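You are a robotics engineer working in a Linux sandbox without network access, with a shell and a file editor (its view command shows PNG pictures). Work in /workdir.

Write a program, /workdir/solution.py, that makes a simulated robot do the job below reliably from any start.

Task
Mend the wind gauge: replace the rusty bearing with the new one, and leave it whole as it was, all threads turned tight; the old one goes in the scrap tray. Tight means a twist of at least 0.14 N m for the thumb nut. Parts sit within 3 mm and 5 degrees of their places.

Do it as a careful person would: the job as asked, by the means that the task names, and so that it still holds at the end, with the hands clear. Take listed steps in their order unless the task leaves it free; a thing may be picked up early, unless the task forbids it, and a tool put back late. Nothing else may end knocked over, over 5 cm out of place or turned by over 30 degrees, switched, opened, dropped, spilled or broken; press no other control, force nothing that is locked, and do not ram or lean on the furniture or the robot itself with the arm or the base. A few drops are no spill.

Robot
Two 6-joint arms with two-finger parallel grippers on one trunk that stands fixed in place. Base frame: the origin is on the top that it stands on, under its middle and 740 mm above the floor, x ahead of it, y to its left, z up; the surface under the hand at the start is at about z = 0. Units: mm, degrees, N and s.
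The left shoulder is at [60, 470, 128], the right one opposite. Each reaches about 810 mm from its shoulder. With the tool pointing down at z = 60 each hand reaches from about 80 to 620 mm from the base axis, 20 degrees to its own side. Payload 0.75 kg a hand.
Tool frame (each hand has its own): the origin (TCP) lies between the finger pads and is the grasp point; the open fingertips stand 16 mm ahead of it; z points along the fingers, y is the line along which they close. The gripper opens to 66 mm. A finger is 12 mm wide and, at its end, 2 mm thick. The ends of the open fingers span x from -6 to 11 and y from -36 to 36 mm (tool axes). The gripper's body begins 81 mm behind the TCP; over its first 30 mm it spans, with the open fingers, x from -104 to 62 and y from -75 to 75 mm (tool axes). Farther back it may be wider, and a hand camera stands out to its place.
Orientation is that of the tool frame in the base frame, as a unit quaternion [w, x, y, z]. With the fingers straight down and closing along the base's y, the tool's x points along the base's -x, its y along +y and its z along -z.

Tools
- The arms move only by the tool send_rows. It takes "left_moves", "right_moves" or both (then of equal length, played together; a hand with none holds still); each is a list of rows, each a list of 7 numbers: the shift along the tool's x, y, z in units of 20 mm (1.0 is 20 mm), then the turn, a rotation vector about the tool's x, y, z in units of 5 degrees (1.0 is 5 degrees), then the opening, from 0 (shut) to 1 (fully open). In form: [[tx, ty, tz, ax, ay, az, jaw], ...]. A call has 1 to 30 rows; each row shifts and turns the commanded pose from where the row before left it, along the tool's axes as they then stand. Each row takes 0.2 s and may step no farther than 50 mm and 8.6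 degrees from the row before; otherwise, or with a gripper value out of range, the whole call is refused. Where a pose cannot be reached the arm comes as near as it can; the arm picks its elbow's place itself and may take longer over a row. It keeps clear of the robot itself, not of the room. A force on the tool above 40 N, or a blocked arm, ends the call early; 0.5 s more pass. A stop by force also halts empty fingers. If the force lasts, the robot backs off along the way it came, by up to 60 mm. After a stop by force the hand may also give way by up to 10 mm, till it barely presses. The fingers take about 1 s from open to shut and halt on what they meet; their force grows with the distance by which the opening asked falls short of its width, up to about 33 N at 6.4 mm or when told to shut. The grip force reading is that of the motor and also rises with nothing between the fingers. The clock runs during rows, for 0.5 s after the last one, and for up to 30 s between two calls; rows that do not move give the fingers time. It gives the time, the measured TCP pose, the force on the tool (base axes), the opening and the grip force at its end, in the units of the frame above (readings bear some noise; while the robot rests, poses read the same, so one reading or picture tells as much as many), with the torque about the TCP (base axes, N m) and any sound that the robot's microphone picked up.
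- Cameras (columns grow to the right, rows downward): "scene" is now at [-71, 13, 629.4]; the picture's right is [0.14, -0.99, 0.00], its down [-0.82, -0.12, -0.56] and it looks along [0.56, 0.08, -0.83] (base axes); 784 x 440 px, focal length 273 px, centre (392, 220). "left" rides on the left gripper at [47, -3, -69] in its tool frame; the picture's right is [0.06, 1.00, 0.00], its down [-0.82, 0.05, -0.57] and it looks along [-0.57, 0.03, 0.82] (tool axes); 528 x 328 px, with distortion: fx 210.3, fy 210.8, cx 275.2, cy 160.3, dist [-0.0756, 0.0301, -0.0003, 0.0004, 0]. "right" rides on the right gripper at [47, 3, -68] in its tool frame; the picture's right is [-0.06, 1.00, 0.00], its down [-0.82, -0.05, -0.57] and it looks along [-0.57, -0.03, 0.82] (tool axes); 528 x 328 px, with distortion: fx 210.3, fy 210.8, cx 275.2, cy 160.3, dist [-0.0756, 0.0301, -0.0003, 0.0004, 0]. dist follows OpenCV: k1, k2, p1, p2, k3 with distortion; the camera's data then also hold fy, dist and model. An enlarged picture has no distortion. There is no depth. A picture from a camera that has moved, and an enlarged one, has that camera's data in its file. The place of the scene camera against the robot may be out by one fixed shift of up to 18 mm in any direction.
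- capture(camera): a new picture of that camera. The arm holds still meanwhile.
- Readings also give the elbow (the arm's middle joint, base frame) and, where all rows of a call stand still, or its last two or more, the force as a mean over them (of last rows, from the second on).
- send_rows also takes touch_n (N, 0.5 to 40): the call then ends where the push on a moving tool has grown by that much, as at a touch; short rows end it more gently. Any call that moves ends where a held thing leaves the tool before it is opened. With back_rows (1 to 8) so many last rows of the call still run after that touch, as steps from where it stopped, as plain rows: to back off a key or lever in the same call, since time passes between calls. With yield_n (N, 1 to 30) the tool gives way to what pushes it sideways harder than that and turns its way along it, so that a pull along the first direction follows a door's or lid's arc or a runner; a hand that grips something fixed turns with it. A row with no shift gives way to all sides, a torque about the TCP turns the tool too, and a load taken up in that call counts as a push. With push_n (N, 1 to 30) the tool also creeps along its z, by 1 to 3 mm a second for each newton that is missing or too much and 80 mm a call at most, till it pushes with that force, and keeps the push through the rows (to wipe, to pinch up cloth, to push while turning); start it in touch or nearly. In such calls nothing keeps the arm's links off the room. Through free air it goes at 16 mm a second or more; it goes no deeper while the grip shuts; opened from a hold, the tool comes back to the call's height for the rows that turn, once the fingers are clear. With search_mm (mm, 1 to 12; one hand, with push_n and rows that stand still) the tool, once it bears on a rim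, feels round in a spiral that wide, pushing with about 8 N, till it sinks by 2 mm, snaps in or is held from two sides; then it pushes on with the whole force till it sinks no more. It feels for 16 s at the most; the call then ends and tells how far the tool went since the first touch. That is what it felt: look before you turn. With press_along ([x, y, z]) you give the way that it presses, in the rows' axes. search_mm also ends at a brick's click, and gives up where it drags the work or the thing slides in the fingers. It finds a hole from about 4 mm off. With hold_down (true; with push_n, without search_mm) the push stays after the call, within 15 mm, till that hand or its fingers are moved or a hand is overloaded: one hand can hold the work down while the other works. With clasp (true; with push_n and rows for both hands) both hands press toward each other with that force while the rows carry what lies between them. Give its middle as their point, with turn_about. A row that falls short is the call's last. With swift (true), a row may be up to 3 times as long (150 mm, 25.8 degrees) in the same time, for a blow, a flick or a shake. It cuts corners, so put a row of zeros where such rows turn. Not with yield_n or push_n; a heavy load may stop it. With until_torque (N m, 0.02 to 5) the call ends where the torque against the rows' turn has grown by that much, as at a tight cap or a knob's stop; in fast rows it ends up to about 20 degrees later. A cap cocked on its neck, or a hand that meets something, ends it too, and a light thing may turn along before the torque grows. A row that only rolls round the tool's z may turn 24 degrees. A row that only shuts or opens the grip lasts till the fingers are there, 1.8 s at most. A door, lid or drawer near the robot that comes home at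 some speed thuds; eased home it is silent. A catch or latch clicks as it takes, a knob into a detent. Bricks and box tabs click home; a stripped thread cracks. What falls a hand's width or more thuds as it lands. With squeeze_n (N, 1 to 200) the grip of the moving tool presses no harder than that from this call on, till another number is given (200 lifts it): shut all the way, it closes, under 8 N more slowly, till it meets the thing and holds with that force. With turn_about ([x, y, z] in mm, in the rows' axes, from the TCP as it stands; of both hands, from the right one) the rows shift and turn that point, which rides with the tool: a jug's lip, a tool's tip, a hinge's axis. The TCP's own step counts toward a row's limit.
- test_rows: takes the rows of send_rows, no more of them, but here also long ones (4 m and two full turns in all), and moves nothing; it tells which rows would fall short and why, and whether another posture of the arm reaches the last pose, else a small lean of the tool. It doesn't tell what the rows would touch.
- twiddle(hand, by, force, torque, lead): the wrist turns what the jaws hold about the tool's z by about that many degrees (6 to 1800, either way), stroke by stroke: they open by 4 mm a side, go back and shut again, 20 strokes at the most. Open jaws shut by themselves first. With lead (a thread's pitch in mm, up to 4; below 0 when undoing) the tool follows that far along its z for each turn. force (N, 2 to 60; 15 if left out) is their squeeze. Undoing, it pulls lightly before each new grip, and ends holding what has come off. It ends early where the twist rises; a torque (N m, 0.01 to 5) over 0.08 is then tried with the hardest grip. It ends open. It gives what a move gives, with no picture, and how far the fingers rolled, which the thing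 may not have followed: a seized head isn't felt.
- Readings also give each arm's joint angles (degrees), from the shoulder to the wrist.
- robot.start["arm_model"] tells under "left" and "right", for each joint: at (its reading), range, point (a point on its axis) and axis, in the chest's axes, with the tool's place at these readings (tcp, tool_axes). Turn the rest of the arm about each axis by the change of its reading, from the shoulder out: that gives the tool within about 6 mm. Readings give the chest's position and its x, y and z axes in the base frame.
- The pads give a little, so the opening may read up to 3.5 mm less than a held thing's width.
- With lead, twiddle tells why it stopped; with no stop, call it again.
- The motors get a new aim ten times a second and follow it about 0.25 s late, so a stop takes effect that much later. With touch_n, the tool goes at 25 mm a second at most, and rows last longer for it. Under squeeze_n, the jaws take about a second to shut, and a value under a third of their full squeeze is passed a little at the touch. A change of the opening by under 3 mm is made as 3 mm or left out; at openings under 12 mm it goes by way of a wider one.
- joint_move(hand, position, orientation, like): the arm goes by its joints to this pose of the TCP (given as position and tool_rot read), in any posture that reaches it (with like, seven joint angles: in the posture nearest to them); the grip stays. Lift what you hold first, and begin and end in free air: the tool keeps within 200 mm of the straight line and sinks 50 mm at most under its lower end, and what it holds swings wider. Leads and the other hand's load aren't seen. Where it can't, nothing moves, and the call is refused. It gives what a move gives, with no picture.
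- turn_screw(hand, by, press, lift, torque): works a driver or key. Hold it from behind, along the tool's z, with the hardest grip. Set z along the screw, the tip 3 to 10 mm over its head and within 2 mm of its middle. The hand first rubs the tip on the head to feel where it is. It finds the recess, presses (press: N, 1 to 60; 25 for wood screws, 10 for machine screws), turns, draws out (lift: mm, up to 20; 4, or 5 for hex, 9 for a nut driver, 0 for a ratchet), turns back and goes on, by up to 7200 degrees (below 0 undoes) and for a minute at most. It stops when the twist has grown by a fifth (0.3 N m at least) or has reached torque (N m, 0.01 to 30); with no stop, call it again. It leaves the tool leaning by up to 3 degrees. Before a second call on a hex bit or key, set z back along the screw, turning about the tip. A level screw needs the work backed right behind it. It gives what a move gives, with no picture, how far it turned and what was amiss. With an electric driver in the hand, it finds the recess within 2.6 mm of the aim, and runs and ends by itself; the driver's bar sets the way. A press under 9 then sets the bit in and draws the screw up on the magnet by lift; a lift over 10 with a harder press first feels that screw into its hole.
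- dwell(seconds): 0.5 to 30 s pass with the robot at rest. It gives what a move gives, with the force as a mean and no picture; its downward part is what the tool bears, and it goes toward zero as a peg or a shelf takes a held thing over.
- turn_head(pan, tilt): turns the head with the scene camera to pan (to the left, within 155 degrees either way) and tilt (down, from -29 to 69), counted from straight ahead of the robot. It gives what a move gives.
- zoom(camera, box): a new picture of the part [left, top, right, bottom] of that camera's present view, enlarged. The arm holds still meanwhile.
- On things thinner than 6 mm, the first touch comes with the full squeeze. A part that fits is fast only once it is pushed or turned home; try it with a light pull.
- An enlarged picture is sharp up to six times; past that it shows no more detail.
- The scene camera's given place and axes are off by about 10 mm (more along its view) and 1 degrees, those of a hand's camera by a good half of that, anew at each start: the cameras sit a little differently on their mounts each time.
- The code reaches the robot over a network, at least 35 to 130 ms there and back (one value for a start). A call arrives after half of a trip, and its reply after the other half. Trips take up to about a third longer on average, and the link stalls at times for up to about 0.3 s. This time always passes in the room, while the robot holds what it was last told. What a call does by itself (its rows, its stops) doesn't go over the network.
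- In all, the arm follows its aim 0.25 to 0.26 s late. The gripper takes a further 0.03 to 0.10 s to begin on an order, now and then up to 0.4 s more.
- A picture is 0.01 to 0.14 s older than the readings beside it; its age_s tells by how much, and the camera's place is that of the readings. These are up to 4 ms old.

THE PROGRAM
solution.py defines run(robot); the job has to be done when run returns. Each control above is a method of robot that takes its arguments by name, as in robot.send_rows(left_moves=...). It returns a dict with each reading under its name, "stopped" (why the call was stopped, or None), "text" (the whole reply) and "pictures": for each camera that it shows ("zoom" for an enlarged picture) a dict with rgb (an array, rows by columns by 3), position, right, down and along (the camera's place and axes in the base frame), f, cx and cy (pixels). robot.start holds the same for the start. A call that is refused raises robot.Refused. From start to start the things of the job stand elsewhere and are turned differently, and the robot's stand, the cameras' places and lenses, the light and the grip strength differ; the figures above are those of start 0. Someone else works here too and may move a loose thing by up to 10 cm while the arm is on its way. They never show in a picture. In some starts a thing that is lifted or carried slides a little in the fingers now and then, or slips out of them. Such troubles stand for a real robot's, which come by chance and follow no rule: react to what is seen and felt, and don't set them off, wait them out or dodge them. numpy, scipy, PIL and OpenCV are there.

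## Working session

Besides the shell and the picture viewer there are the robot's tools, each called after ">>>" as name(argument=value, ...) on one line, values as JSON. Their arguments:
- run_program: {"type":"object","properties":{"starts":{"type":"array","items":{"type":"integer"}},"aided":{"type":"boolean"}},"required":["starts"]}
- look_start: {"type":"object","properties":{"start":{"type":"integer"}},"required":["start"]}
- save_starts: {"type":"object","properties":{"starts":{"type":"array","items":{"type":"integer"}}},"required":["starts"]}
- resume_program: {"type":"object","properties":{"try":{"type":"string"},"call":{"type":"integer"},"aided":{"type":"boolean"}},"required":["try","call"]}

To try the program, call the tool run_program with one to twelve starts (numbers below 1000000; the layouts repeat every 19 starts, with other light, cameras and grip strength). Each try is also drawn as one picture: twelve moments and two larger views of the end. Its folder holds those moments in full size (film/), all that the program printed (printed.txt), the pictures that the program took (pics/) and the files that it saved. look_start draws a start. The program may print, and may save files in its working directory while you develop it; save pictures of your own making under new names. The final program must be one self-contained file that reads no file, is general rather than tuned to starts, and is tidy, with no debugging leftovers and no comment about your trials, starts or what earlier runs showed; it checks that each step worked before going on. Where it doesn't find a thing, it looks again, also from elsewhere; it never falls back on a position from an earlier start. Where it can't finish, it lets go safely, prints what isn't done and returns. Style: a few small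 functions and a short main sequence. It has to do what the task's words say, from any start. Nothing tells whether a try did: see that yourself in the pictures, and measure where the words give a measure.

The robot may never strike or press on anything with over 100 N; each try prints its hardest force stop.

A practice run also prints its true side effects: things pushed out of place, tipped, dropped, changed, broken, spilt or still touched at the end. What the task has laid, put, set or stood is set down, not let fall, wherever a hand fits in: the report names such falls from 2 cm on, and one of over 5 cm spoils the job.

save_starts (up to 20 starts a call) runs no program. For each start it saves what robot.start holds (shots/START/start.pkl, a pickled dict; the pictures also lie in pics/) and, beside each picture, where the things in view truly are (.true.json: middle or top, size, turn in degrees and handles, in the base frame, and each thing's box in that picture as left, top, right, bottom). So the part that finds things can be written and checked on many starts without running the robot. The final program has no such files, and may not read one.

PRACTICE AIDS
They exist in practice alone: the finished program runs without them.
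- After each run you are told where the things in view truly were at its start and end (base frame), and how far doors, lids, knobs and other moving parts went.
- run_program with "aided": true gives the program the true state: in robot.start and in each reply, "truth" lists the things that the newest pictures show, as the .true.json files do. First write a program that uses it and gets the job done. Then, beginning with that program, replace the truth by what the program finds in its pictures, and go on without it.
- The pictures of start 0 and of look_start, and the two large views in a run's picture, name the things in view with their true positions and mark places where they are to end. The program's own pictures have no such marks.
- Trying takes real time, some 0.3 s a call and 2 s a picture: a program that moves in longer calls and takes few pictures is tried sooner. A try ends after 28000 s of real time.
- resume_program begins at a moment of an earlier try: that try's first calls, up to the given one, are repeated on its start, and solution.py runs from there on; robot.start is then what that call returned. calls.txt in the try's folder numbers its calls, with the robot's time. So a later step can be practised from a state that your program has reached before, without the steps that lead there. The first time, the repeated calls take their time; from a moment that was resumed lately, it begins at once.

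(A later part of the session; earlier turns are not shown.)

>>> run_program(starts=[8011,8012,8013,8014,8015,8016,8017,8018,8019,8020,8021,8022], aided=false)

```text
start 8011: the program ran to its end; ended at 902 s after 609 calls; force stops 0; side effects: none; picture: runs/036_start8011/film.png
truly, at the start (base frame, mm): new bearing middle [273.0, 246.0, 7.0], turned -125.0 degrees; wind vane middle [276.0, 116.0, 97.0], turned -90.0 degrees; long spacer middle [276.0, 110.0, 114.0], turned -90.0 degrees; brass bush middle [276.0, 110.0, 136.0], turned -90.0 degrees; cup rotor middle [274.0, 95.0, 162.0], turned -90.0 degrees; rain hood middle [276.0, 110.0, 174.0], turned -90.0 degrees; thumb nut middle [276.0, 110.0, 192.0], turned -90.0 degrees; rusty bearing middle [276.0, 110.0, 67.0], turned -90.0 degrees; scrap tray top [226.0, -220.0, 4.0], turned -90.0 degrees; scrap tray middle [226.0, -220.0, 15.0], turned -90.0 degrees
truly, at the end (base frame, mm): new bearing middle [276.0, 110.0, 67.0], turned 154.0 degrees; wind vane middle [276.0, 116.0, 97.0], turned -90.0 degrees; long spacer middle [276.0, 110.0, 114.0], turned -75.0 degrees; brass bush middle [276.0, 110.0, 136.0], turned -111.0 degrees; cup rotor middle [274.0, 94.0, 162.0], turned -90.0 degrees; rain hood middle [276.0, 110.0, 174.0], turned -73.0 degrees; thumb nut middle [276.0, 110.0, 192.0], turned 159.0 degrees; rusty bearing middle [227.0, -223.0, 11.0], turned 22.0 degrees; scrap tray top [226.0, -223.0, 4.0], turned -90.0 degrees; leaflet middle [420.0, 543.0, 133.0], turned -86.0 degrees; scrap tray middle [226.0, -223.0, 15.0], turned -90.0 degrees
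The wind gauge is mended.

start 8012: the program ran to its end; ended at 925 s after 598 calls; force stops 0; side effects: none; picture: runs/036_start8012/film.png
truly, at the start (base frame, mm): new bearing middle [165.0, 363.0, 7.0], turned -19.0 degrees; wind vane middle [276.0, 166.0, 97.0], turned -90.0 degrees; long spacer middle [276.0, 160.0, 114.0], turned -90.0 degrees; brass bush middle [276.0, 160.0, 136.0], turned -90.0 degrees; cup rotor middle [274.0, 145.0, 162.0], turned -90.0 degrees; rain hood middle [276.0, 160.0, 174.0], turned -90.0 degrees; thumb nut middle [276.0, 160.0, 192.0], turned -90.0 degrees; rusty bearing middle [276.0, 160.0, 67.0], turned -90.0 degrees; scrap tray top [226.0, -170.0, 4.0], turned -90.0 degrees; leaflet middle [505.0, 485.0, 133.0], turned -76.0 degrees; scrap tray middle [226.0, -170.0, 15.0], turned -90.0 degrees
truly, at the end (base frame, mm): new bearing middle [276.0, 160.0, 67.0], turned 88.0 degrees; wind vane middle [276.0, 166.0, 97.0], turned -90.0 degrees; long spacer middle [277.0, 160.0, 114.0], turned -75.0 degrees; brass bush middle [276.0, 160.0, 136.0], turned -111.0 degrees; cup rotor middle [274.0, 144.0, 162.0], turned -90.0 degrees; rain hood middle [276.0, 160.0, 174.0], turned -20.0 degrees; thumb nut middle [276.0, 160.0, 192.0], turned 160.0 degrees; rusty bearing middle [227.0, -168.0, 11.0], turned -124.0 degrees; scrap tray top [226.0, -170.0, 4.0], turned -90.0 degrees; leaflet middle [505.0, 485.0, 133.0], turned -76.0 degrees
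The wind gauge is mended.

start 8013: the program ran to its end; ended at 937 s after 620 calls; force stops 0; side effects: none; picture: runs/036_start8013/film.png
truly, at the start (base frame, mm): new bearing middle [103.0, 301.0, 7.0], turned -24.0 degrees; wind vane middle [326.0, 66.0, 97.0], turned -90.0 degrees; long spacer middle [326.0, 60.0, 114.0], turned -90.0 degrees; brass bush middle [326.0, 60.0, 136.0], turned -90.0 degrees; cup rotor middle [324.0, 45.0, 162.0], turned -90.0 degrees; rain hood middle [326.0, 60.0, 174.0], turned -90.0 degrees; thumb nut middle [326.0, 60.0, 192.0], turned -90.0 degrees; rusty bearing middle [326.0, 60.0, 67.0], turned -90.0 degrees; scrap tray top [276.0, -270.0, 4.0], turned -90.0 degrees; scrap tray middle [276.0, -270.0, 15.0], turned -90.0 degrees
truly, at the end (base frame, mm): new bearing middle [326.0, 60.0, 67.0], turned 115.0 degrees; wind vane middle [326.0, 66.0, 97.0], turned -89.0 degrees; long spacer middle [326.0, 61.0, 114.0], turned -79.0 degrees; brass bush middle [326.0, 60.0, 136.0], turned -111.0 degrees; cup rotor middle [324.0, 45.0, 162.0], turned -91.0 degrees; rain hood middle [326.0, 60.0, 174.0], turned -20.0 degrees; thumb nut middle [326.0, 60.0, 192.0], turned 154.0 degrees; rusty bearing middle [280.0, -269.0, 11.0], turned -130.0 degrees; scrap tray top [276.0, -270.0, 4.0], turned -90.0 degrees; leaflet middle [522.0, 489.0, 133.0], turned -97.0 degrees; scrap tray middle [276.0, -270.0, 15.0], turned -90.0 degrees
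The wind gauge is mended.

start 8014: the program ran to its end; ended at 1059 s after 706 calls; force stops 0; side effects: none; picture: runs/036_start8014/film.png
truly, at the start (base frame, mm): new bearing middle [139.0, 344.0, 7.0], turned -160.0 degrees; wind vane middle [276.0, 116.0, 97.0], turned -90.0 degrees; long spacer middle [276.0, 110.0, 114.0], turned -90.0 degrees; brass bush middle [276.0, 110.0, 136.0], turned -90.0 degrees; cup rotor middle [274.0, 95.0, 162.0], turned -90.0 degrees; rain hood middle [276.0, 110.0, 174.0], turned -90.0 degrees; thumb nut middle [276.0, 110.0, 192.0], turned -90.0 degrees; rusty bearing middle [276.0, 110.0, 67.0], turned -90.0 degrees; scrap tray top [226.0, -220.0, 4.0], turned -90.0 degrees; scrap tray middle [226.0, -220.0, 15.0], turned -90.0 degrees; leaflet middle [515.0, 467.0, 133.0], turned -79.0 degrees
truly, at the end (base frame, mm): new bearing middle [276.0, 110.0, 67.0], turned -134.0 degrees; wind vane middle [276.0, 115.0, 97.0], turned -90.0 degrees; long spacer middle [276.0, 110.0, 114.0], turned -72.0 degrees; brass bush middle [276.0, 110.0, 136.0], turned -111.0 degrees; cup rotor middle [274.0, 95.0, 162.0], turned -90.0 degrees; rain hood middle [276.0, 110.0, 174.0], turned -76.0 degrees; thumb nut middle [276.0, 110.0, 192.0], turned 155.0 degrees; rusty bearing middle [227.0, -224.0, 11.0], turned 23.0 degrees; scrap tray top [226.0, -224.0, 4.0], turned -90.0 degrees; leaflet middle [515.0, 467.0, 133.0], turned -79.0 degrees; scrap tray middle [226.0, -224.0, 15.0], turned -90.0 degrees
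Starting over: the left arm was stopped.
The wind gauge is mended.

start 8015: the program ran to its end; ended at 1018 s after 635 calls; force stops 0; side effects: none; picture: runs/036_start8015/film.png
truly, at the start (base frame, mm): new bearing middle [129.0, 256.0, 7.0], turned -90.0 degrees; wind vane middle [226.0, 16.0, 97.0], turned -90.0 degrees; long spacer middle [226.0, 10.0, 114.0], turned -90.0 degrees; brass bush middle [226.0, 10.0, 136.0], turned -90.0 degrees; cup rotor middle [224.0, -5.0, 162.0], turned -90.0 degrees; rain hood middle [226.0, 10.0, 174.0], turned -90.0 degrees; thumb nut middle [226.0, 10.0, 192.0], turned -90.0 degrees; rusty bearing middle [226.0, 10.0, 67.0], turned -90.0 degrees; scrap tray top [176.0, -320.0, 4.0], turned -90.0 degrees; leaflet middle [440.0, 367.0, 133.0], turned -94.0 degrees; scrap tray middle [176.0, -320.0, 15.0], turned -90.0 degrees
truly, at the end (base frame, mm): new bearing middle [226.0, 9.0, 67.0], turned -48.0 degrees; wind vane middle [226.0, 16.0, 97.0], turned -89.0 degrees; long spacer middle [226.0, 10.0, 114.0], turned -59.0 degrees; brass bush middle [226.0, 10.0, 136.0], turned -68.0 degrees; cup rotor middle [224.0, -5.0, 162.0], turned -90.0 degrees; rain hood middle [226.0, 11.0, 174.0], turned -52.0 degrees; thumb nut middle [226.0, 10.0, 192.0], turned 139.0 degrees; rusty bearing middle [176.0, -321.0, 11.0], turned 14.0 degrees; scrap tray top [175.0, -322.0, 4.0], turned -90.0 degrees; leaflet middle [440.0, 367.0, 133.0], turned -94.0 degrees; scrap tray middle [175.0, -322.0, 15.0], turned -90.0 degrees
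The wind gauge is mended.

start 8016: the program ran to its end; ended at 1579 s after 1010 calls; force stops 1, the hardest at 42 N; side effects: none; picture: runs/036_start8016/film.png
truly, at the start (base frame, mm): new bearing middle [181.0, 255.0, 7.0], turned -31.0 degrees; wind vane middle [276.0, 116.0, 97.0], turned -90.0 degrees; long spacer middle [276.0, 110.0, 114.0], turned -90.0 degrees; brass bush middle [276.0, 110.0, 136.0], turned -90.0 degrees; cup rotor middle [274.0, 95.0, 162.0], turned -90.0 degrees; rain hood middle [276.0, 110.0, 174.0], turned -90.0 degrees; thumb nut middle [276.0, 110.0, 192.0], turned -90.0 degrees; rusty bearing middle [276.0, 110.0, 67.0], turned -90.0 degrees; scrap tray top [226.0, -220.0, 4.0], turned -90.0 degrees; leaflet middle [506.0, 390.0, 133.0], turned -91.0 degrees; scrap tray middle [226.0, -220.0, 15.0], turned -90.0 degrees
truly, at the end (base frame, mm): new bearing middle [276.0, 110.0, 67.0], turned 15.0 degrees; wind vane middle [276.0, 116.0, 97.0], turned -89.0 degrees; long spacer middle [276.0, 109.0, 114.0], turned -95.0 degrees; brass bush middle [276.0, 110.0, 136.0], turned -109.0 degrees; cup rotor middle [264.0, 119.0, 162.0], turned 150.0 degrees; rain hood middle [276.0, 109.0, 174.0], turned -94.0 degrees; thumb nut middle [276.0, 110.0, 192.0], turned -14.0 degrees; rusty bearing middle [229.0, -219.0, 11.0], turned 22.0 degrees; scrap tray top [226.0, -220.0, 4.0], turned -90.0 degrees; leaflet middle [512.0, 390.0, 133.0], turned -90.0 degrees; scrap tray middle [226.0, -220.0, 15.0], turned -90.0 degrees
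Starting over: the left arm was stopped.
Starting over: the left arm was stopped.
The rotor has been turned.
The wind gauge is mended.

start 8017: the program ran to its end; ended at 1004 s after 671 calls; force stops 0; side effects: none; picture: runs/036_start8017/film.png
truly, at the start (base frame, mm): new bearing middle [147.0, 166.0, 7.0], turned 104.0 degrees; wind vane middle [276.0, 116.0, 97.0], turned -90.0 degrees; long spacer middle [276.0, 110.0, 114.0], turned -90.0 degrees; brass bush middle [276.0, 110.0, 136.0], turned -90.0 degrees; cup rotor middle [274.0, 95.0, 162.0], turned -90.0 degrees; rain hood middle [276.0, 110.0, 174.0], turned -90.0 degrees; thumb nut middle [276.0, 110.0, 192.0], turned -90.0 degrees; rusty bearing middle [276.0, 110.0, 67.0], turned -90.0 degrees; scrap tray top [226.0, -220.0, 4.0], turned -90.0 degrees; leaflet middle [498.0, 442.0, 133.0], turned -82.0 degrees; scrap tray middle [226.0, -220.0, 15.0], turned -90.0 degrees
truly, at the end (base frame, mm): new bearing middle [276.0, 110.0, 67.0], turned 145.0 degrees; wind vane middle [276.0, 116.0, 97.0], turned -90.0 degrees; long spacer middle [276.0, 110.0, 114.0], turned -86.0 degrees; brass bush middle [276.0, 110.0, 136.0], turned -112.0 degrees; cup rotor middle [274.0, 95.0, 162.0], turned -89.0 degrees; rain hood middle [276.0, 110.0, 174.0], turned -85.0 degrees; thumb nut middle [276.0, 110.0, 192.0], turned 141.0 degrees; rusty bearing middle [228.0, -221.0, 11.0], turned 23.0 degrees; scrap tray top [226.0, -220.0, 4.0], turned -90.0 degrees; leaflet middle [498.0, 442.0, 133.0], turned -82.0 degrees; scrap tray middle [226.0, -220.0, 15.0], turned -90.0 degrees
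Starting over: the vane isn't where it was.
The wind gauge is mended.

start 8018: the program ran to its end; ended at 1015 s after 646 calls; force stops 0; side effects: none; picture: runs/036_start8018/film.png
truly, at the start (base frame, mm): new bearing middle [34.0, 307.0, 7.0], turned 136.0 degrees; wind vane middle [276.0, 166.0, 97.0], turned -90.0 degrees; long spacer middle [276.0, 160.0, 114.0], turned -90.0 degrees; brass bush middle [276.0, 160.0, 136.0], turned -90.0 degrees; cup rotor middle [274.0, 145.0, 162.0], turned -90.0 degrees; rain hood middle [276.0, 160.0, 174.0], turned -90.0 degrees; thumb nut middle [276.0, 160.0, 192.0], turned -90.0 degrees; rusty bearing middle [276.0, 160.0, 67.0], turned -90.0 degrees; scrap tray top [226.0, -170.0, 4.0], turned -90.0 degrees; leaflet middle [520.0, 423.0, 133.0], turned -75.0 degrees; scrap tray middle [226.0, -170.0, 15.0], turned -90.0 degrees
truly, at the end (base frame, mm): new bearing middle [276.0, 160.0, 67.0], turned -105.0 degrees; wind vane middle [276.0, 166.0, 97.0], turned -90.0 degrees; long spacer middle [276.0, 160.0, 114.0], turned -85.0 degrees; brass bush middle [276.0, 160.0, 136.0], turned -110.0 degrees; cup rotor middle [274.0, 144.0, 162.0], turned -90.0 degrees; rain hood middle [276.0, 160.0, 174.0], turned -64.0 degrees; thumb nut middle [276.0, 160.0, 192.0], turned 155.0 degrees; rusty bearing middle [227.0, -170.0, 11.0], turned 22.0 degrees; scrap tray top [226.0, -170.0, 4.0], turned -90.0 degrees; leaflet middle [520.0, 423.0, 133.0], turned -75.0 degrees
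Starting over: the vane isn't where it was.
The wind gauge is mended.

start 8019: the program ran to its end; ended at 968 s after 594 calls; force stops 0; side effects: none; picture: runs/036_start8019/film.png
truly, at the start (base frame, mm): new bearing middle [261.0, 274.0, 7.0], turned -24.0 degrees; wind vane middle [226.0, 66.0, 97.0], turned -90.0 degrees; long spacer middle [226.0, 60.0, 114.0], turned -90.0 degrees; brass bush middle [226.0, 60.0, 136.0], turned -90.0 degrees; cup rotor middle [224.0, 45.0, 162.0], turned -90.0 degrees; rain hood middle [226.0, 60.0, 174.0], turned -90.0 degrees; thumb nut middle [226.0, 60.0, 192.0], turned -90.0 degrees; rusty bearing middle [226.0, 60.0, 67.0], turned -90.0 degrees; scrap tray top [176.0, -270.0, 4.0], turned -90.0 degrees; scrap tray middle [176.0, -270.0, 15.0], turned -90.0 degrees; leaflet middle [465.0, 438.0, 133.0], turned -95.0 degrees
truly, at the end (base frame, mm): new bearing middle [226.0, 59.0, 67.0], turned 10.0 degrees; wind vane middle [226.0, 65.0, 97.0], turned -90.0 degrees; long spacer middle [226.0, 59.0, 114.0], turned -81.0 degrees; brass bush middle [226.0, 60.0, 136.0], turned -82.0 degrees; cup rotor middle [224.0, 44.0, 162.0], turned -90.0 degrees; rain hood middle [227.0, 60.0, 174.0], turned -52.0 degrees; thumb nut middle [226.0, 60.0, 192.0], turned 135.0 degrees; rusty bearing middle [178.0, -269.0, 11.0], turned -10.0 degrees; scrap tray top [176.0, -270.0, 4.0], turned -90.0 degrees; leaflet middle [465.0, 438.0, 133.0], turned -95.0 degrees; scrap tray middle [176.0, -270.0, 15.0], turned -90.0 degrees
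The wind gauge is mended.

start 8020: the program ran to its end; ended at 967 s after 646 calls; force stops 0; side effects: none; picture: runs/036_start8020/film.png
truly, at the start (base frame, mm): new bearing middle [75.0, 272.0, 7.0], turned 36.0 degrees; wind vane middle [226.0, 166.0, 97.0], turned -90.0 degrees; long spacer middle [226.0, 160.0, 114.0], turned -90.0 degrees; brass bush middle [226.0, 160.0, 136.0], turned -90.0 degrees; cup rotor middle [224.0, 145.0, 162.0], turned -90.0 degrees; rain hood middle [226.0, 160.0, 174.0], turned -90.0 degrees; thumb nut middle [226.0, 160.0, 192.0], turned -90.0 degrees; rusty bearing middle [226.0, 160.0, 67.0], turned -90.0 degrees; scrap tray top [176.0, -170.0, 4.0], turned -90.0 degrees; leaflet middle [485.0, 425.0, 133.0], turned -81.0 degrees
truly, at the end (base frame, mm): new bearing middle [226.0, 159.0, 67.0], turned 126.0 degrees; wind vane middle [226.0, 166.0, 97.0], turned -91.0 degrees; long spacer middle [226.0, 160.0, 114.0], turned -91.0 degrees; brass bush middle [226.0, 159.0, 136.0], turned -82.0 degrees; cup rotor middle [223.0, 145.0, 162.0], turned -91.0 degrees; rain hood middle [226.0, 160.0, 174.0], turned -20.0 degrees; thumb nut middle [226.0, 160.0, 192.0], turned 155.0 degrees; rusty bearing middle [177.0, -172.0, 11.0], turned 1.0 degrees; scrap tray top [176.0, -172.0, 4.0], turned -90.0 degrees; leaflet middle [485.0, 425.0, 133.0], turned -81.0 degrees
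Starting over: the vane isn't where it was.
The wind gauge is mended.

start 8021: the program ran to its end; ended at 988 s after 630 calls; force stops 0; side effects: none; picture: runs/036_start8021/film.png
truly, at the start (base frame, mm): new bearing middle [196.0, 348.0, 7.0], turned 146.0 degrees; wind vane middle [226.0, 116.0, 97.0], turned -90.0 degrees; long spacer middle [226.0, 110.0, 114.0], turned -90.0 degrees; brass bush middle [226.0, 110.0, 136.0], turned -90.0 degrees; cup rotor middle [224.0, 95.0, 162.0], turned -90.0 degrees; rain hood middle [226.0, 110.0, 174.0], turned -90.0 degrees; thumb nut middle [226.0, 110.0, 192.0], turned -90.0 degrees; rusty bearing middle [226.0, 110.0, 67.0], turned -90.0 degrees; scrap tray top [176.0, -220.0, 4.0], turned -90.0 degrees; leaflet middle [413.0, 414.0, 133.0], turned -90.0 degrees; scrap tray middle [176.0, -220.0, 15.0], turned -90.0 degrees
truly, at the end (base frame, mm): new bearing middle [226.0, 110.0, 67.0], turned -136.0 degrees; wind vane middle [226.0, 116.0, 97.0], turned -90.0 degrees; long spacer middle [226.0, 110.0, 114.0], turned -82.0 degrees; brass bush middle [226.0, 110.0, 136.0], turned -92.0 degrees; cup rotor middle [224.0, 94.0, 162.0], turned -90.0 degrees; rain hood middle [227.0, 110.0, 174.0], turned 60.0 degrees; thumb nut middle [226.0, 110.0, 192.0], turned 137.0 degrees; rusty bearing middle [184.0, -222.0, 11.0], turned -21.0 degrees; scrap tray top [175.0, -223.0, 4.0], turned -90.0 degrees; leaflet middle [413.0, 414.0, 133.0], turned -90.0 degrees
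The wind gauge is mended.

start 8022: the program ran to its end; ended at 987 s after 634 calls; force stops 0; side effects: none; picture: runs/036_start8022/film.png
truly, at the start (base frame, mm): new bearing middle [185.0, 314.0, 7.0], turned -170.0 degrees; wind vane middle [276.0, 116.0, 97.0], turned -90.0 degrees; long spacer middle [276.0, 110.0, 114.0], turned -90.0 degrees; brass bush middle [276.0, 110.0, 136.0], turned -90.0 degrees; cup rotor middle [274.0, 95.0, 162.0], turned -90.0 degrees; rain hood middle [276.0, 110.0, 174.0], turned -90.0 degrees; thumb nut middle [276.0, 110.0, 192.0], turned -90.0 degrees; rusty bearing middle [276.0, 110.0, 67.0], turned -90.0 degrees; scrap tray top [226.0, -220.0, 4.0], turned -90.0 degrees; leaflet middle [478.0, 513.0, 133.0], turned -87.0 degrees; scrap tray middle [226.0, -220.0, 15.0], turned -90.0 degrees
truly, at the end (base frame, mm): new bearing middle [276.0, 109.0, 67.0], turned -82.0 degrees; wind vane middle [277.0, 116.0, 97.0], turned -91.0 degrees; long spacer middle [276.0, 109.0, 114.0], turned -73.0 degrees; brass bush middle [276.0, 110.0, 136.0], turned -114.0 degrees; cup rotor middle [275.0, 95.0, 162.0], turned -88.0 degrees; rain hood middle [276.0, 110.0, 174.0], turned -20.0 degrees; thumb nut middle [276.0, 110.0, 192.0], turned 144.0 degrees; rusty bearing middle [226.0, -223.0, 11.0], turned 12.0 degrees; scrap tray top [225.0, -222.0, 4.0], turned -90.0 degrees; leaflet middle [478.0, 513.0, 133.0], turned -87.0 degrees; scrap tray middle [225.0, -222.0, 15.0], turned -90.0 degrees
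The wind gauge is mended.
```

```bash
cd /workdir && cmp solution.py dev/main.py; A=runs/036_start8016; ls $A/film; grep -vE "send_rows" $A/calls.txt | awk '$2>380 && $2<1200 && $4 ~ /test/ {printf "%s:%s ", $1,$2}'
```

```text
00_0s.png
01_54s.png
02_104s.png
03_148s.png
04_237s.png
05_363s.png
06_558s.png
07_724s.png
08_896s.png
09_1054s.png
10_1299s.png
11_1579s.png
240:384.8 253:408.7 254:408.8 264:427.4 269:434.5 283:465.1 284:465.2 295:484.9 317:510.5 318:510.6 330:529.1 351:553.0 352:553.1 363:570.0 386:596.0 387:596.1 400:615.3 426:646.2 427:646.4 439:669.1 461:698.6 462:698.8 476:719.4 498:744.6 499:744.8 512:771.6 513:771.8 523:790.6 550:821.8 551:822.0 567:843.5 691:1070.3 692:1070.4 
```

View /workdir/runs/036_start8016/film.png

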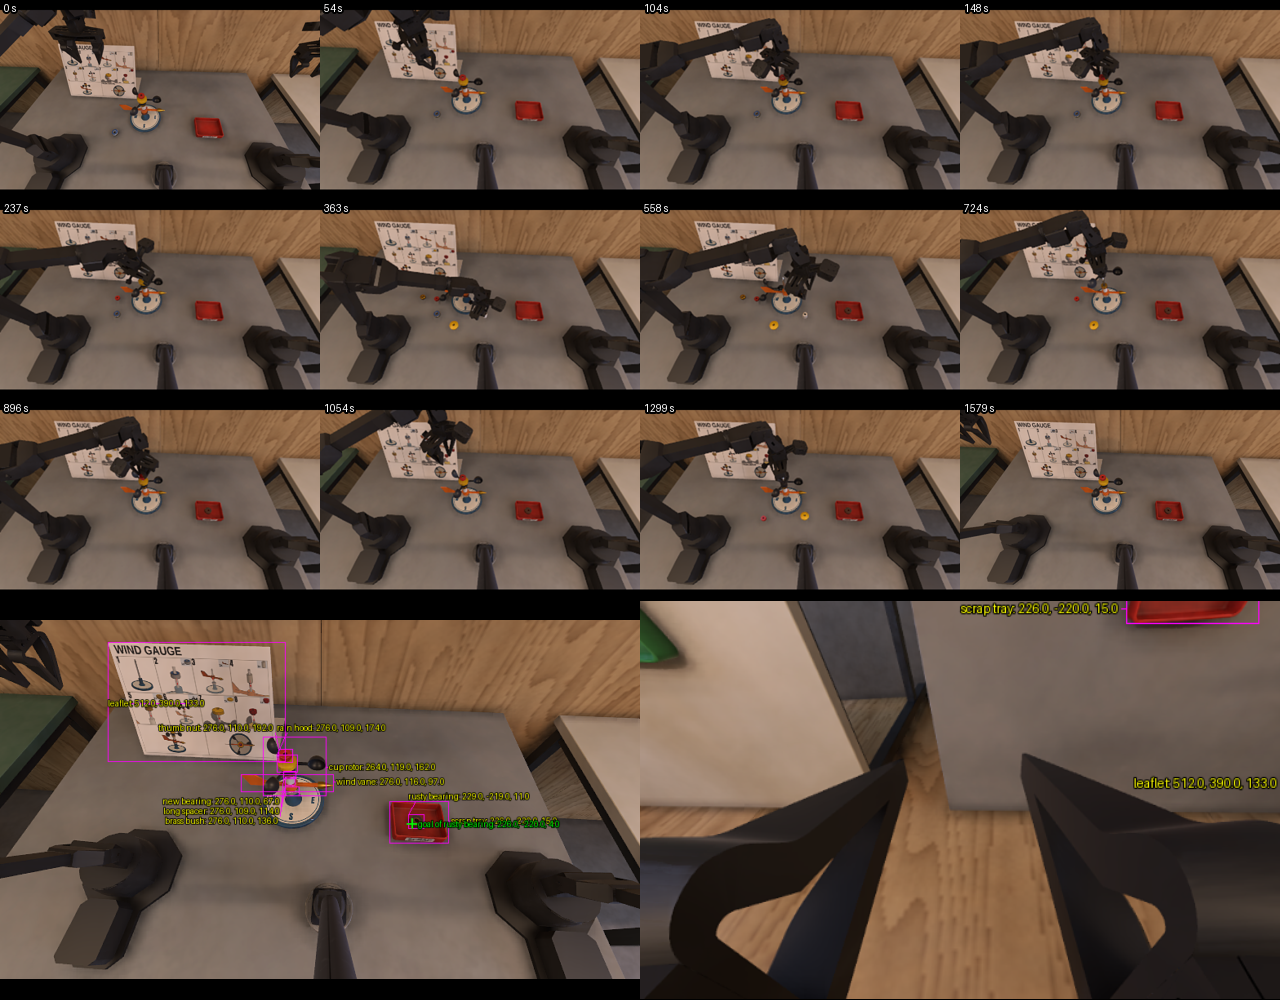

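```bash
cd /workdir && cmp solution.py dev/main.py && echo same && wc -l solution.py && ls runs | tail -5 && cat dev/build.sh && sed -n 1,200p dev/hooks.py
```

```text
same
1468 solution.py
036_start8018
036_start8019
036_start8020
036_start8021
036_start8022
#!/bin/bash
cd /workdir; cat dev/main.py "$@" dev/hooks.py > solution.py; python3 -m py_compile solution.py && date

# ======== dev hooks ========
import pickle, time, traceback
np.set_printoptions(precision=2, suppress=True, linewidth=200)
TRACE=[]; FITS=[]; STATE={'n':0,'tag':'','t':0}
_LOGF=open('log.txt','w')
import builtins
def log(*a): builtins.print(f"[{STATE['t']:.0f}s c{STATE['n']}]",*a,file=_LOGF,flush=True)
def tw(A,B):
    x=twist_between(A,B); return np.r_[x[:3],np.degrees(x[3:])]
class Spy:
    def __init__(s,r): s._r=r; s.start=r.start; s.Refused=r.Refused
    def __getattr__(s,m):
        def f(**k):
            STATE['n']+=1
            r=getattr(s._r,m)(**k); STATE['t']=r.get('time_s',STATE['t']); STATE['last']=r
            if r.get('pictures') and r.get('truth'): STATE['truth']=r['truth']
            TRACE.append((STATE['n'],m,k,{a:b for a,b in r.items() if a!='pictures'}))
            ex=[l for l in r['text'].split('\n') if not l.startswith(('left_','right_','time_s','chest','head','left joints','right joints'))]
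            if m not in('zoom','capture','test_rows') and (ex or r['stopped']): log('  !',m,r['stopped'],ex)
            return r
        return f
_fit=Fit.__init__
def _fit2(s,view,shapes,T,S):
    _fit(s,view,shapes,T,S)
    k=len(FITS); name='+'.join(dict.fromkeys(str(x.colour) for x in shapes))[:30]
    im=view.rgb[:,:,::-1].copy()
    for TT,col,sp in ((T,(255,0,255),12),(s.pose,(0,255,0),6)):
        P,_=view.edges(shapes,TT,sp)
        for u in view.project(P): cv2.circle(im,tuple(int(v) for v in np.rint(u*8)),6,col,-1,cv2.LINE_AA,3)
    cv2.putText(im,f'{k} q{s.quality:.2f} c{s.colour:.2f}',(3,im.shape[0]-6),0,0.5,(255,255,0))
    cv2.imwrite(f'fit{k:03d}.jpg',im,[1,85])
    FITS.append(dict(k=k,call=STATE['n'],name=name,f=view.f,centre=view.centre,camera=view.camera,tool=view.tool,gap=view.gap,T=T,S=S,pose=s.pose,q=s.quality,c=s.colour,png=cv2.imencode('.png',view.rgb)[1],arms={a.side:(a.q.copy(),a.error.copy(),a.mount()) for a in ARMS},
        blockers=[TT for sh,TT in view.blockers]))
    log(f'  fit{k} {name} q={s.quality:.2f} c={s.colour:.2f} d={tw(T,s.pose)} |z|={norm(getattr(s,"z",0)):.1f}')
Fit.__init__=_fit2
ARMS=[]
_ai=Arm.__init__
def _ai2(s,*a): _ai(s,*a); ARMS.append(s)
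Arm.__init__=_ai2
_mv=Arm.move
def _mv2(s,T,*a,**k):
    r=_mv(s,T,*a,**k); l=STATE['last']
    log(f'  move {s.side[0]} {s.coordinates(T).round(1)} miss {s.tool()[:3,3]-T[:3,3]} {norm(tw(s.tool(),T)[3:]):.1f}deg F {np.array(l.get(s.side+"_contact_force"))} o{s.opening}', '' if r else 'STOPPED')
    return r
Arm.move=_mv2
_rl=Arm.roll
def _rl2(s,*a,**k):
    r=_rl(s,*a,**k); l=STATE['last']; log(f"  roll {s.q[5]:.1f} z {s.tool()[2,3]:.1f} o{s.opening} F {l[s.side+'_contact_force']} Tz {s.torque@s.tool()[:3,2]:.2f}", '' if r else 'STOPPED'); return r
Arm.roll=_rl2
def _logged(cls,name):
    f=getattr(cls,name)
    def g(s,*a,**k):
        log('>',name,*[getattr(x,'name',getattr(x,'side','')) for x in a]); return f(s,*a,**k)
    setattr(cls,name,g)
for _n in ('calibrate','reach_for','grasp','lift','lower','let_go','set_down','set_in_tray','thread_on','aim_at_mast','slide_on','unscrew','start_nut','run_nut_down','tighten_nut','locate','recover','free_hand','hover'):
    if hasattr(Job,_n): _logged(Job,_n)
NAMES={'vane':'wind vane','spacer':'long spacer','bush':'brass bush','rotor':'cup rotor','hood':'rain hood','nut':'thumb nut','tray':'scrap tray'}
def tru(name):
    for t in STATE.get('truth',[]):
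        if t['name']==NAMES.get(name,name) and 'centre' in t: return t['centre'],t['yaw'],t['tilt']
def print(*a):
    import builtins; log('PRINT',*a); builtins.print(f"[{STATE['t']:.0f}s]",*a)
def save_state(J):
    d=dict(i=STATE.get('i',0),things={t.name:(t.pose,t.heading) for t in J.things},leaflet=J.leaflet,head={k:v for k,v in J.head.__dict__.items() if k!='robot'},
        arms=[{k:(v.name if k=='held' and v else v) for k,v in a.__dict__.items() if k!='robot'} for a in J.arms])
    pickle.dump(d,open(f'state{STATE["n"]:03d}.pkl','wb'))
RESUME=globals().get('RESUME')
if RESUME:
    def _init(J,robot):
        d=pickle.load(open(RESUME,'rb')); arms=[]
        for ad in d['arms']:
            a=Arm.__new__(Arm); a.__dict__.update(ad); a.robot=robot; arms.append(a); ARMS.append(a)
        Bench.__init__(J,arms); J.leaflet=d['leaflet']; J.head=Head.__new__(Head); J.head.__dict__.update(d['head']); J.head.robot=robot
        for t in J.things: t.pose,t.heading=d['things'][t.name]
        STATE['n']=int(RESUME[-7:-4]); STATE['first']=d['i']
    Job.__init__=_init; Job.survey=lambda J:None
_mp=Job.move_part
def _mp2(J,part,home):
    STATE['i']=STATE.get('i',-1)+1
    if STATE['i']<STATE.get('first',0): return
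    save_state(J); log('====',part.name,'home' if home else 'aside'); _mp(J,part,home)
    log('done',part.name,part.pose[:3,3],round(heading(part.pose[:2,0]),1),'truth',tru(part.name))
Job.move_part=_mp2
_pl=Job.plan
def _pl2(J,part,goal):
    t=time.process_time(); a,g,p=_pl(J,part,goal); log('plan',a.side,f'tilt {180-lean(g):.0f}',part.pose[:3,3],'->',p[:3,3],f'shunned {len(a.shunned)} rest {part.rest(part.pose)}->{part.rest(p)} cpu {time.process_time()-t:.1f}'); return a,g,p
Job.plan=_pl2
_sh=Job.sight_held
def _sh2(J,arm):
    r=_sh(J,arm); log('hold',r,tw(inv(arm.grip),arm.hold),'o',arm.opening,'truth',tru(arm.held.name)); return r
Job.sight_held=_sh2
_run=run
def run(robot):
    t0=time.time()
    try: _run(Spy(robot))
    except Exception: log(traceback.format_exc()); print(traceback.format_exc()[-600:])
    finally:
        pickle.dump(dict(trace=TRACE,fits=FITS,start={k:v for k,v in robot.start.items()}),open('trace.pkl','wb')); log('real',time.time()-t0,'cpu',time.process_time())
```

```bash
cd /workdir && dev/build.sh
```

```text
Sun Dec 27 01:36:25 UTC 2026
```

>>> run_program(starts=[8016], aided=true)

```text
start 8016: the program ran to its end; ended at 1051 s after 646 calls; force stops 1, the hardest at 40 N; side effects: none; picture: runs/037_start8016/film.png
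truly, at the start (base frame, mm): new bearing middle [181.0, 255.0, 7.0], turned -31.0 degrees; wind vane middle [276.0, 116.0, 97.0], turned -90.0 degrees; long spacer middle [276.0, 110.0, 114.0], turned -90.0 degrees; brass bush middle [276.0, 110.0, 136.0], turned -90.0 degrees; cup rotor middle [274.0, 95.0, 162.0], turned -90.0 degrees; rain hood middle [276.0, 110.0, 174.0], turned -90.0 degrees; thumb nut middle [276.0, 110.0, 192.0], turned -90.0 degrees; rusty bearing middle [276.0, 110.0, 67.0], turned -90.0 degrees; scrap tray top [226.0, -220.0, 4.0], turned -90.0 degrees; leaflet middle [506.0, 390.0, 133.0], turned -91.0 degrees; scrap tray middle [226.0, -220.0, 15.0], turned -90.0 degrees
truly, at the end (base frame, mm): new bearing middle [276.0, 110.0, 67.0], turned 41.0 degrees; wind vane middle [276.0, 116.0, 97.0], turned -90.0 degrees; long spacer middle [276.0, 110.0, 114.0], turned -76.0 degrees; brass bush middle [276.0, 110.0, 136.0], turned -104.0 degrees; cup rotor middle [274.0, 94.0, 162.0], turned -90.0 degrees; rain hood middle [276.0, 110.0, 174.0], turned -180.0 degrees; thumb nut middle [276.0, 110.0, 192.0], turned 151.0 degrees; rusty bearing middle [226.0, -221.0, 11.0], turned 4.0 degrees; scrap tray top [225.0, -222.0, 4.0], turned -90.0 degrees; leaflet middle [506.0, 390.0, 133.0], turned -91.0 degrees
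[258s] Starting over: the left arm was stopped.
[449s] Starting over: the rusty bearing slipped out.
[669s] Starting over: the bush slipped out.
[1040s] The wind gauge is mended.
```

```bash
cd /workdir && cp dev/main.py solution.py && cmp solution.py dev/main.py; grep -nE "plan|PRINT|done|STOPPED|====" runs/037_start8016/log.txt | cut -c1-170 | head -80
```

```text
41:[81s c41] ==== nut aside
42:[81s c43] plan left tilt 0 [291.17 105.62 184.  ] -> [290. 270.   0.] shunned 0 rest 0->0 cpu 0.4
135:[238s c131] done nut [289.43 270.42   1.09] 0.0 truth ([276.0, 275.0, 9.0], 6.0, 0)
136:[238s c131] ==== hood aside
137:[238s c133] plan left tilt 20 [291.17 105.62 166.  ] -> [140. 150.   0.] shunned 0 rest 0->0 cpu 0.6
154:[258s c145]   move l [-75.7 327.8  50.  -33.8  20.1  -0.2] miss [ -7.98 -13.58  28.19] 6.6deg F [-2.   0.4 -0.7] o41.2 STOPPED
155:[258s c145] PRINT Starting over: the left arm was stopped.
212:[289s c167] done hood [168.55  -1.38   1.76] 0.0 truth ([155.0, 5.0, 8.0], 170.0, 0)
213:[289s c167] ==== rotor aside
214:[289s c169] plan left tilt 10 [291.55 104.62 142.96] -> [290. 360.   0.] shunned 2 rest 0->0 cpu 1.1
251:[328s c186] done rotor [290.13 359.92  -0.04] 63.4 truth ([283.0, 350.0, 20.0], -58.0, 0)
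252:[328s c186] ==== bush aside
253:[328s c188] plan left tilt 15 [291.17 105.62 130.  ] -> [140. 150.   0.] shunned 2 rest 0->0 cpu 0.7
294:[359s c208] done bush [140.56 149.92  -0.06] -90.0 truth ([128.0, 156.0, 6.0], -171.0, 0)
295:[359s c208] ==== spacer aside
296:[359s c210] plan left tilt 15 [291.17 105.62  98.  ] -> [230. -60.   0.] shunned 2 rest 0->0 cpu 0.9
333:[386s c228] done spacer [230.74 -60.19  -0.47] -20.0 truth ([216.0, -55.0, 16.0], -106.0, 0)
334:[386s c228] ==== vane aside
335:[386s c230] plan left tilt 30 [291.22 105.39  73.94] -> [440.   0.   0.] shunned 2 rest 0->0 cpu 1.1
376:[416s c250] done vane [441.11  -1.4   -1.13] 160.4 truth ([428.0, 6.0, 23.0], -110.0, 0)
377:[416s c250] ==== rusty bearing home
383:[430s c256] plan right tilt 30 [291.17 105.62  60.  ] -> [ 243.2  -228.04    4.  ] shunned 0 rest 0->0 cpu 0.2
402:[449s c266]   move r [ 68.2 617.8 230.   -8.1  30.   -0.2] miss [  -0.21   -0.73 -102.84] 0.4deg F [3.8 9.  4.6] o9.7 STOPPED
403:[449s c266] PRINT Starting over: the rusty bearing slipped out.
420:[463s c277] plan right tilt 30 [290.63 105.9   59.16] -> [ 243.22 -228.08    4.  ] shunned 2 rest 0->0 cpu 0.2
467:[504s c301] done rusty bearing [ 237.   -225.19    3.4 ] 99.5 truth ([226.0, -221.0, 11.0], 4.0, 0)
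468:[504s c301] ==== new bearing home
474:[518s c307] plan left tilt 30 [193.34 250.39   0.65] -> [291.17 105.62  60.  ] shunned 2 rest 0->0 cpu 0.1
530:[560s c335] done new bearing [290.98 105.41  59.29] 70.0 truth ([276.0, 110.0, 67.0], 41.0, 0)
531:[560s c335] ==== vane home
532:[560s c337] plan left tilt 30 [441.11  -1.4   -1.13] -> [291.17 105.62  74.  ] shunned 2 rest 0->0 cpu 0.1
590:[601s c366] done vane [291.2  105.65  73.7 ] -179.4 truth ([276.0, 116.0, 97.0], -90.0, 0)
591:[601s c366] ==== spacer home
592:[601s c368] plan left tilt 15 [230.74 -60.19  -0.47] -> [291.17 105.62  98.  ] shunned 2 rest 0->0 cpu 0.2
666:[651s c405] done spacer [290.68 105.84  98.02] 10.0 truth ([276.0, 109.0, 114.0], -76.0, 0)
667:[651s c405] ==== bush home
668:[651s c407] plan left tilt 15 [140.56 149.92  -0.06] -> [291.17 105.62 130.  ] shunned 2 rest 0->0 cpu 0.1
690:[669s c418]   move l [-75.4 328.5 230.  -54.5  14.9   0.4] miss [   0.55   -0.71 -153.64] 0.9deg F [-1.7  1.8  0.6] o0.0 STOPPED
691:[669s c418] PRINT Starting over: the bush slipped out.
717:[684s c430] plan left tilt 15 [142.57 151.27   0.78] -> [291.17 105.62 130.  ] shunned 4 rest 0->0 cpu 0.1
791:[743s c467] done bush [291.22 105.64 129.18] 70.0 truth ([276.0, 110.0, 136.0], -104.0, 0)
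792:[743s c467] ==== rotor home
793:[743s c469] plan left tilt 10 [290.13 359.92  -0.04] -> [291.17 105.62 142.  ] shunned 4 rest 0->0 cpu 0.0
866:[796s c503] done rotor [291.01 105.57 141.62] 31.1 truth ([274.0, 94.0, 162.0], -90.0, 0)
867:[796s c503] ==== hood home
868:[796s c505] plan left tilt 20 [168.55  -1.38   1.76] -> [291.17 105.62 166.  ] shunned 4 rest 0->0 cpu 0.1
934:[840s c538] done hood [291.02 105.66 165.31] 10.0 truth ([276.0, 110.0, 174.0], -180.0, 0)
935:[840s c538] ==== nut home
936:[840s c540] plan left tilt 0 [289.43 270.42   1.09] -> [291.17 105.62 184.  ] shunned 4 rest 0->0 cpu 0.1
1091:[1014s c621]   roll -92.7 z 203.8 o26.7 F [0.1, 0.8, 0.3] Tz 0.33 STOPPED
1127:[1032s c639] done nut [290.46 105.92 183.52] -0.0 truth ([276.0, 110.0, 192.0], 151.0, 0)
1135:[1040s c644] PRINT The wind gauge is mended.
```

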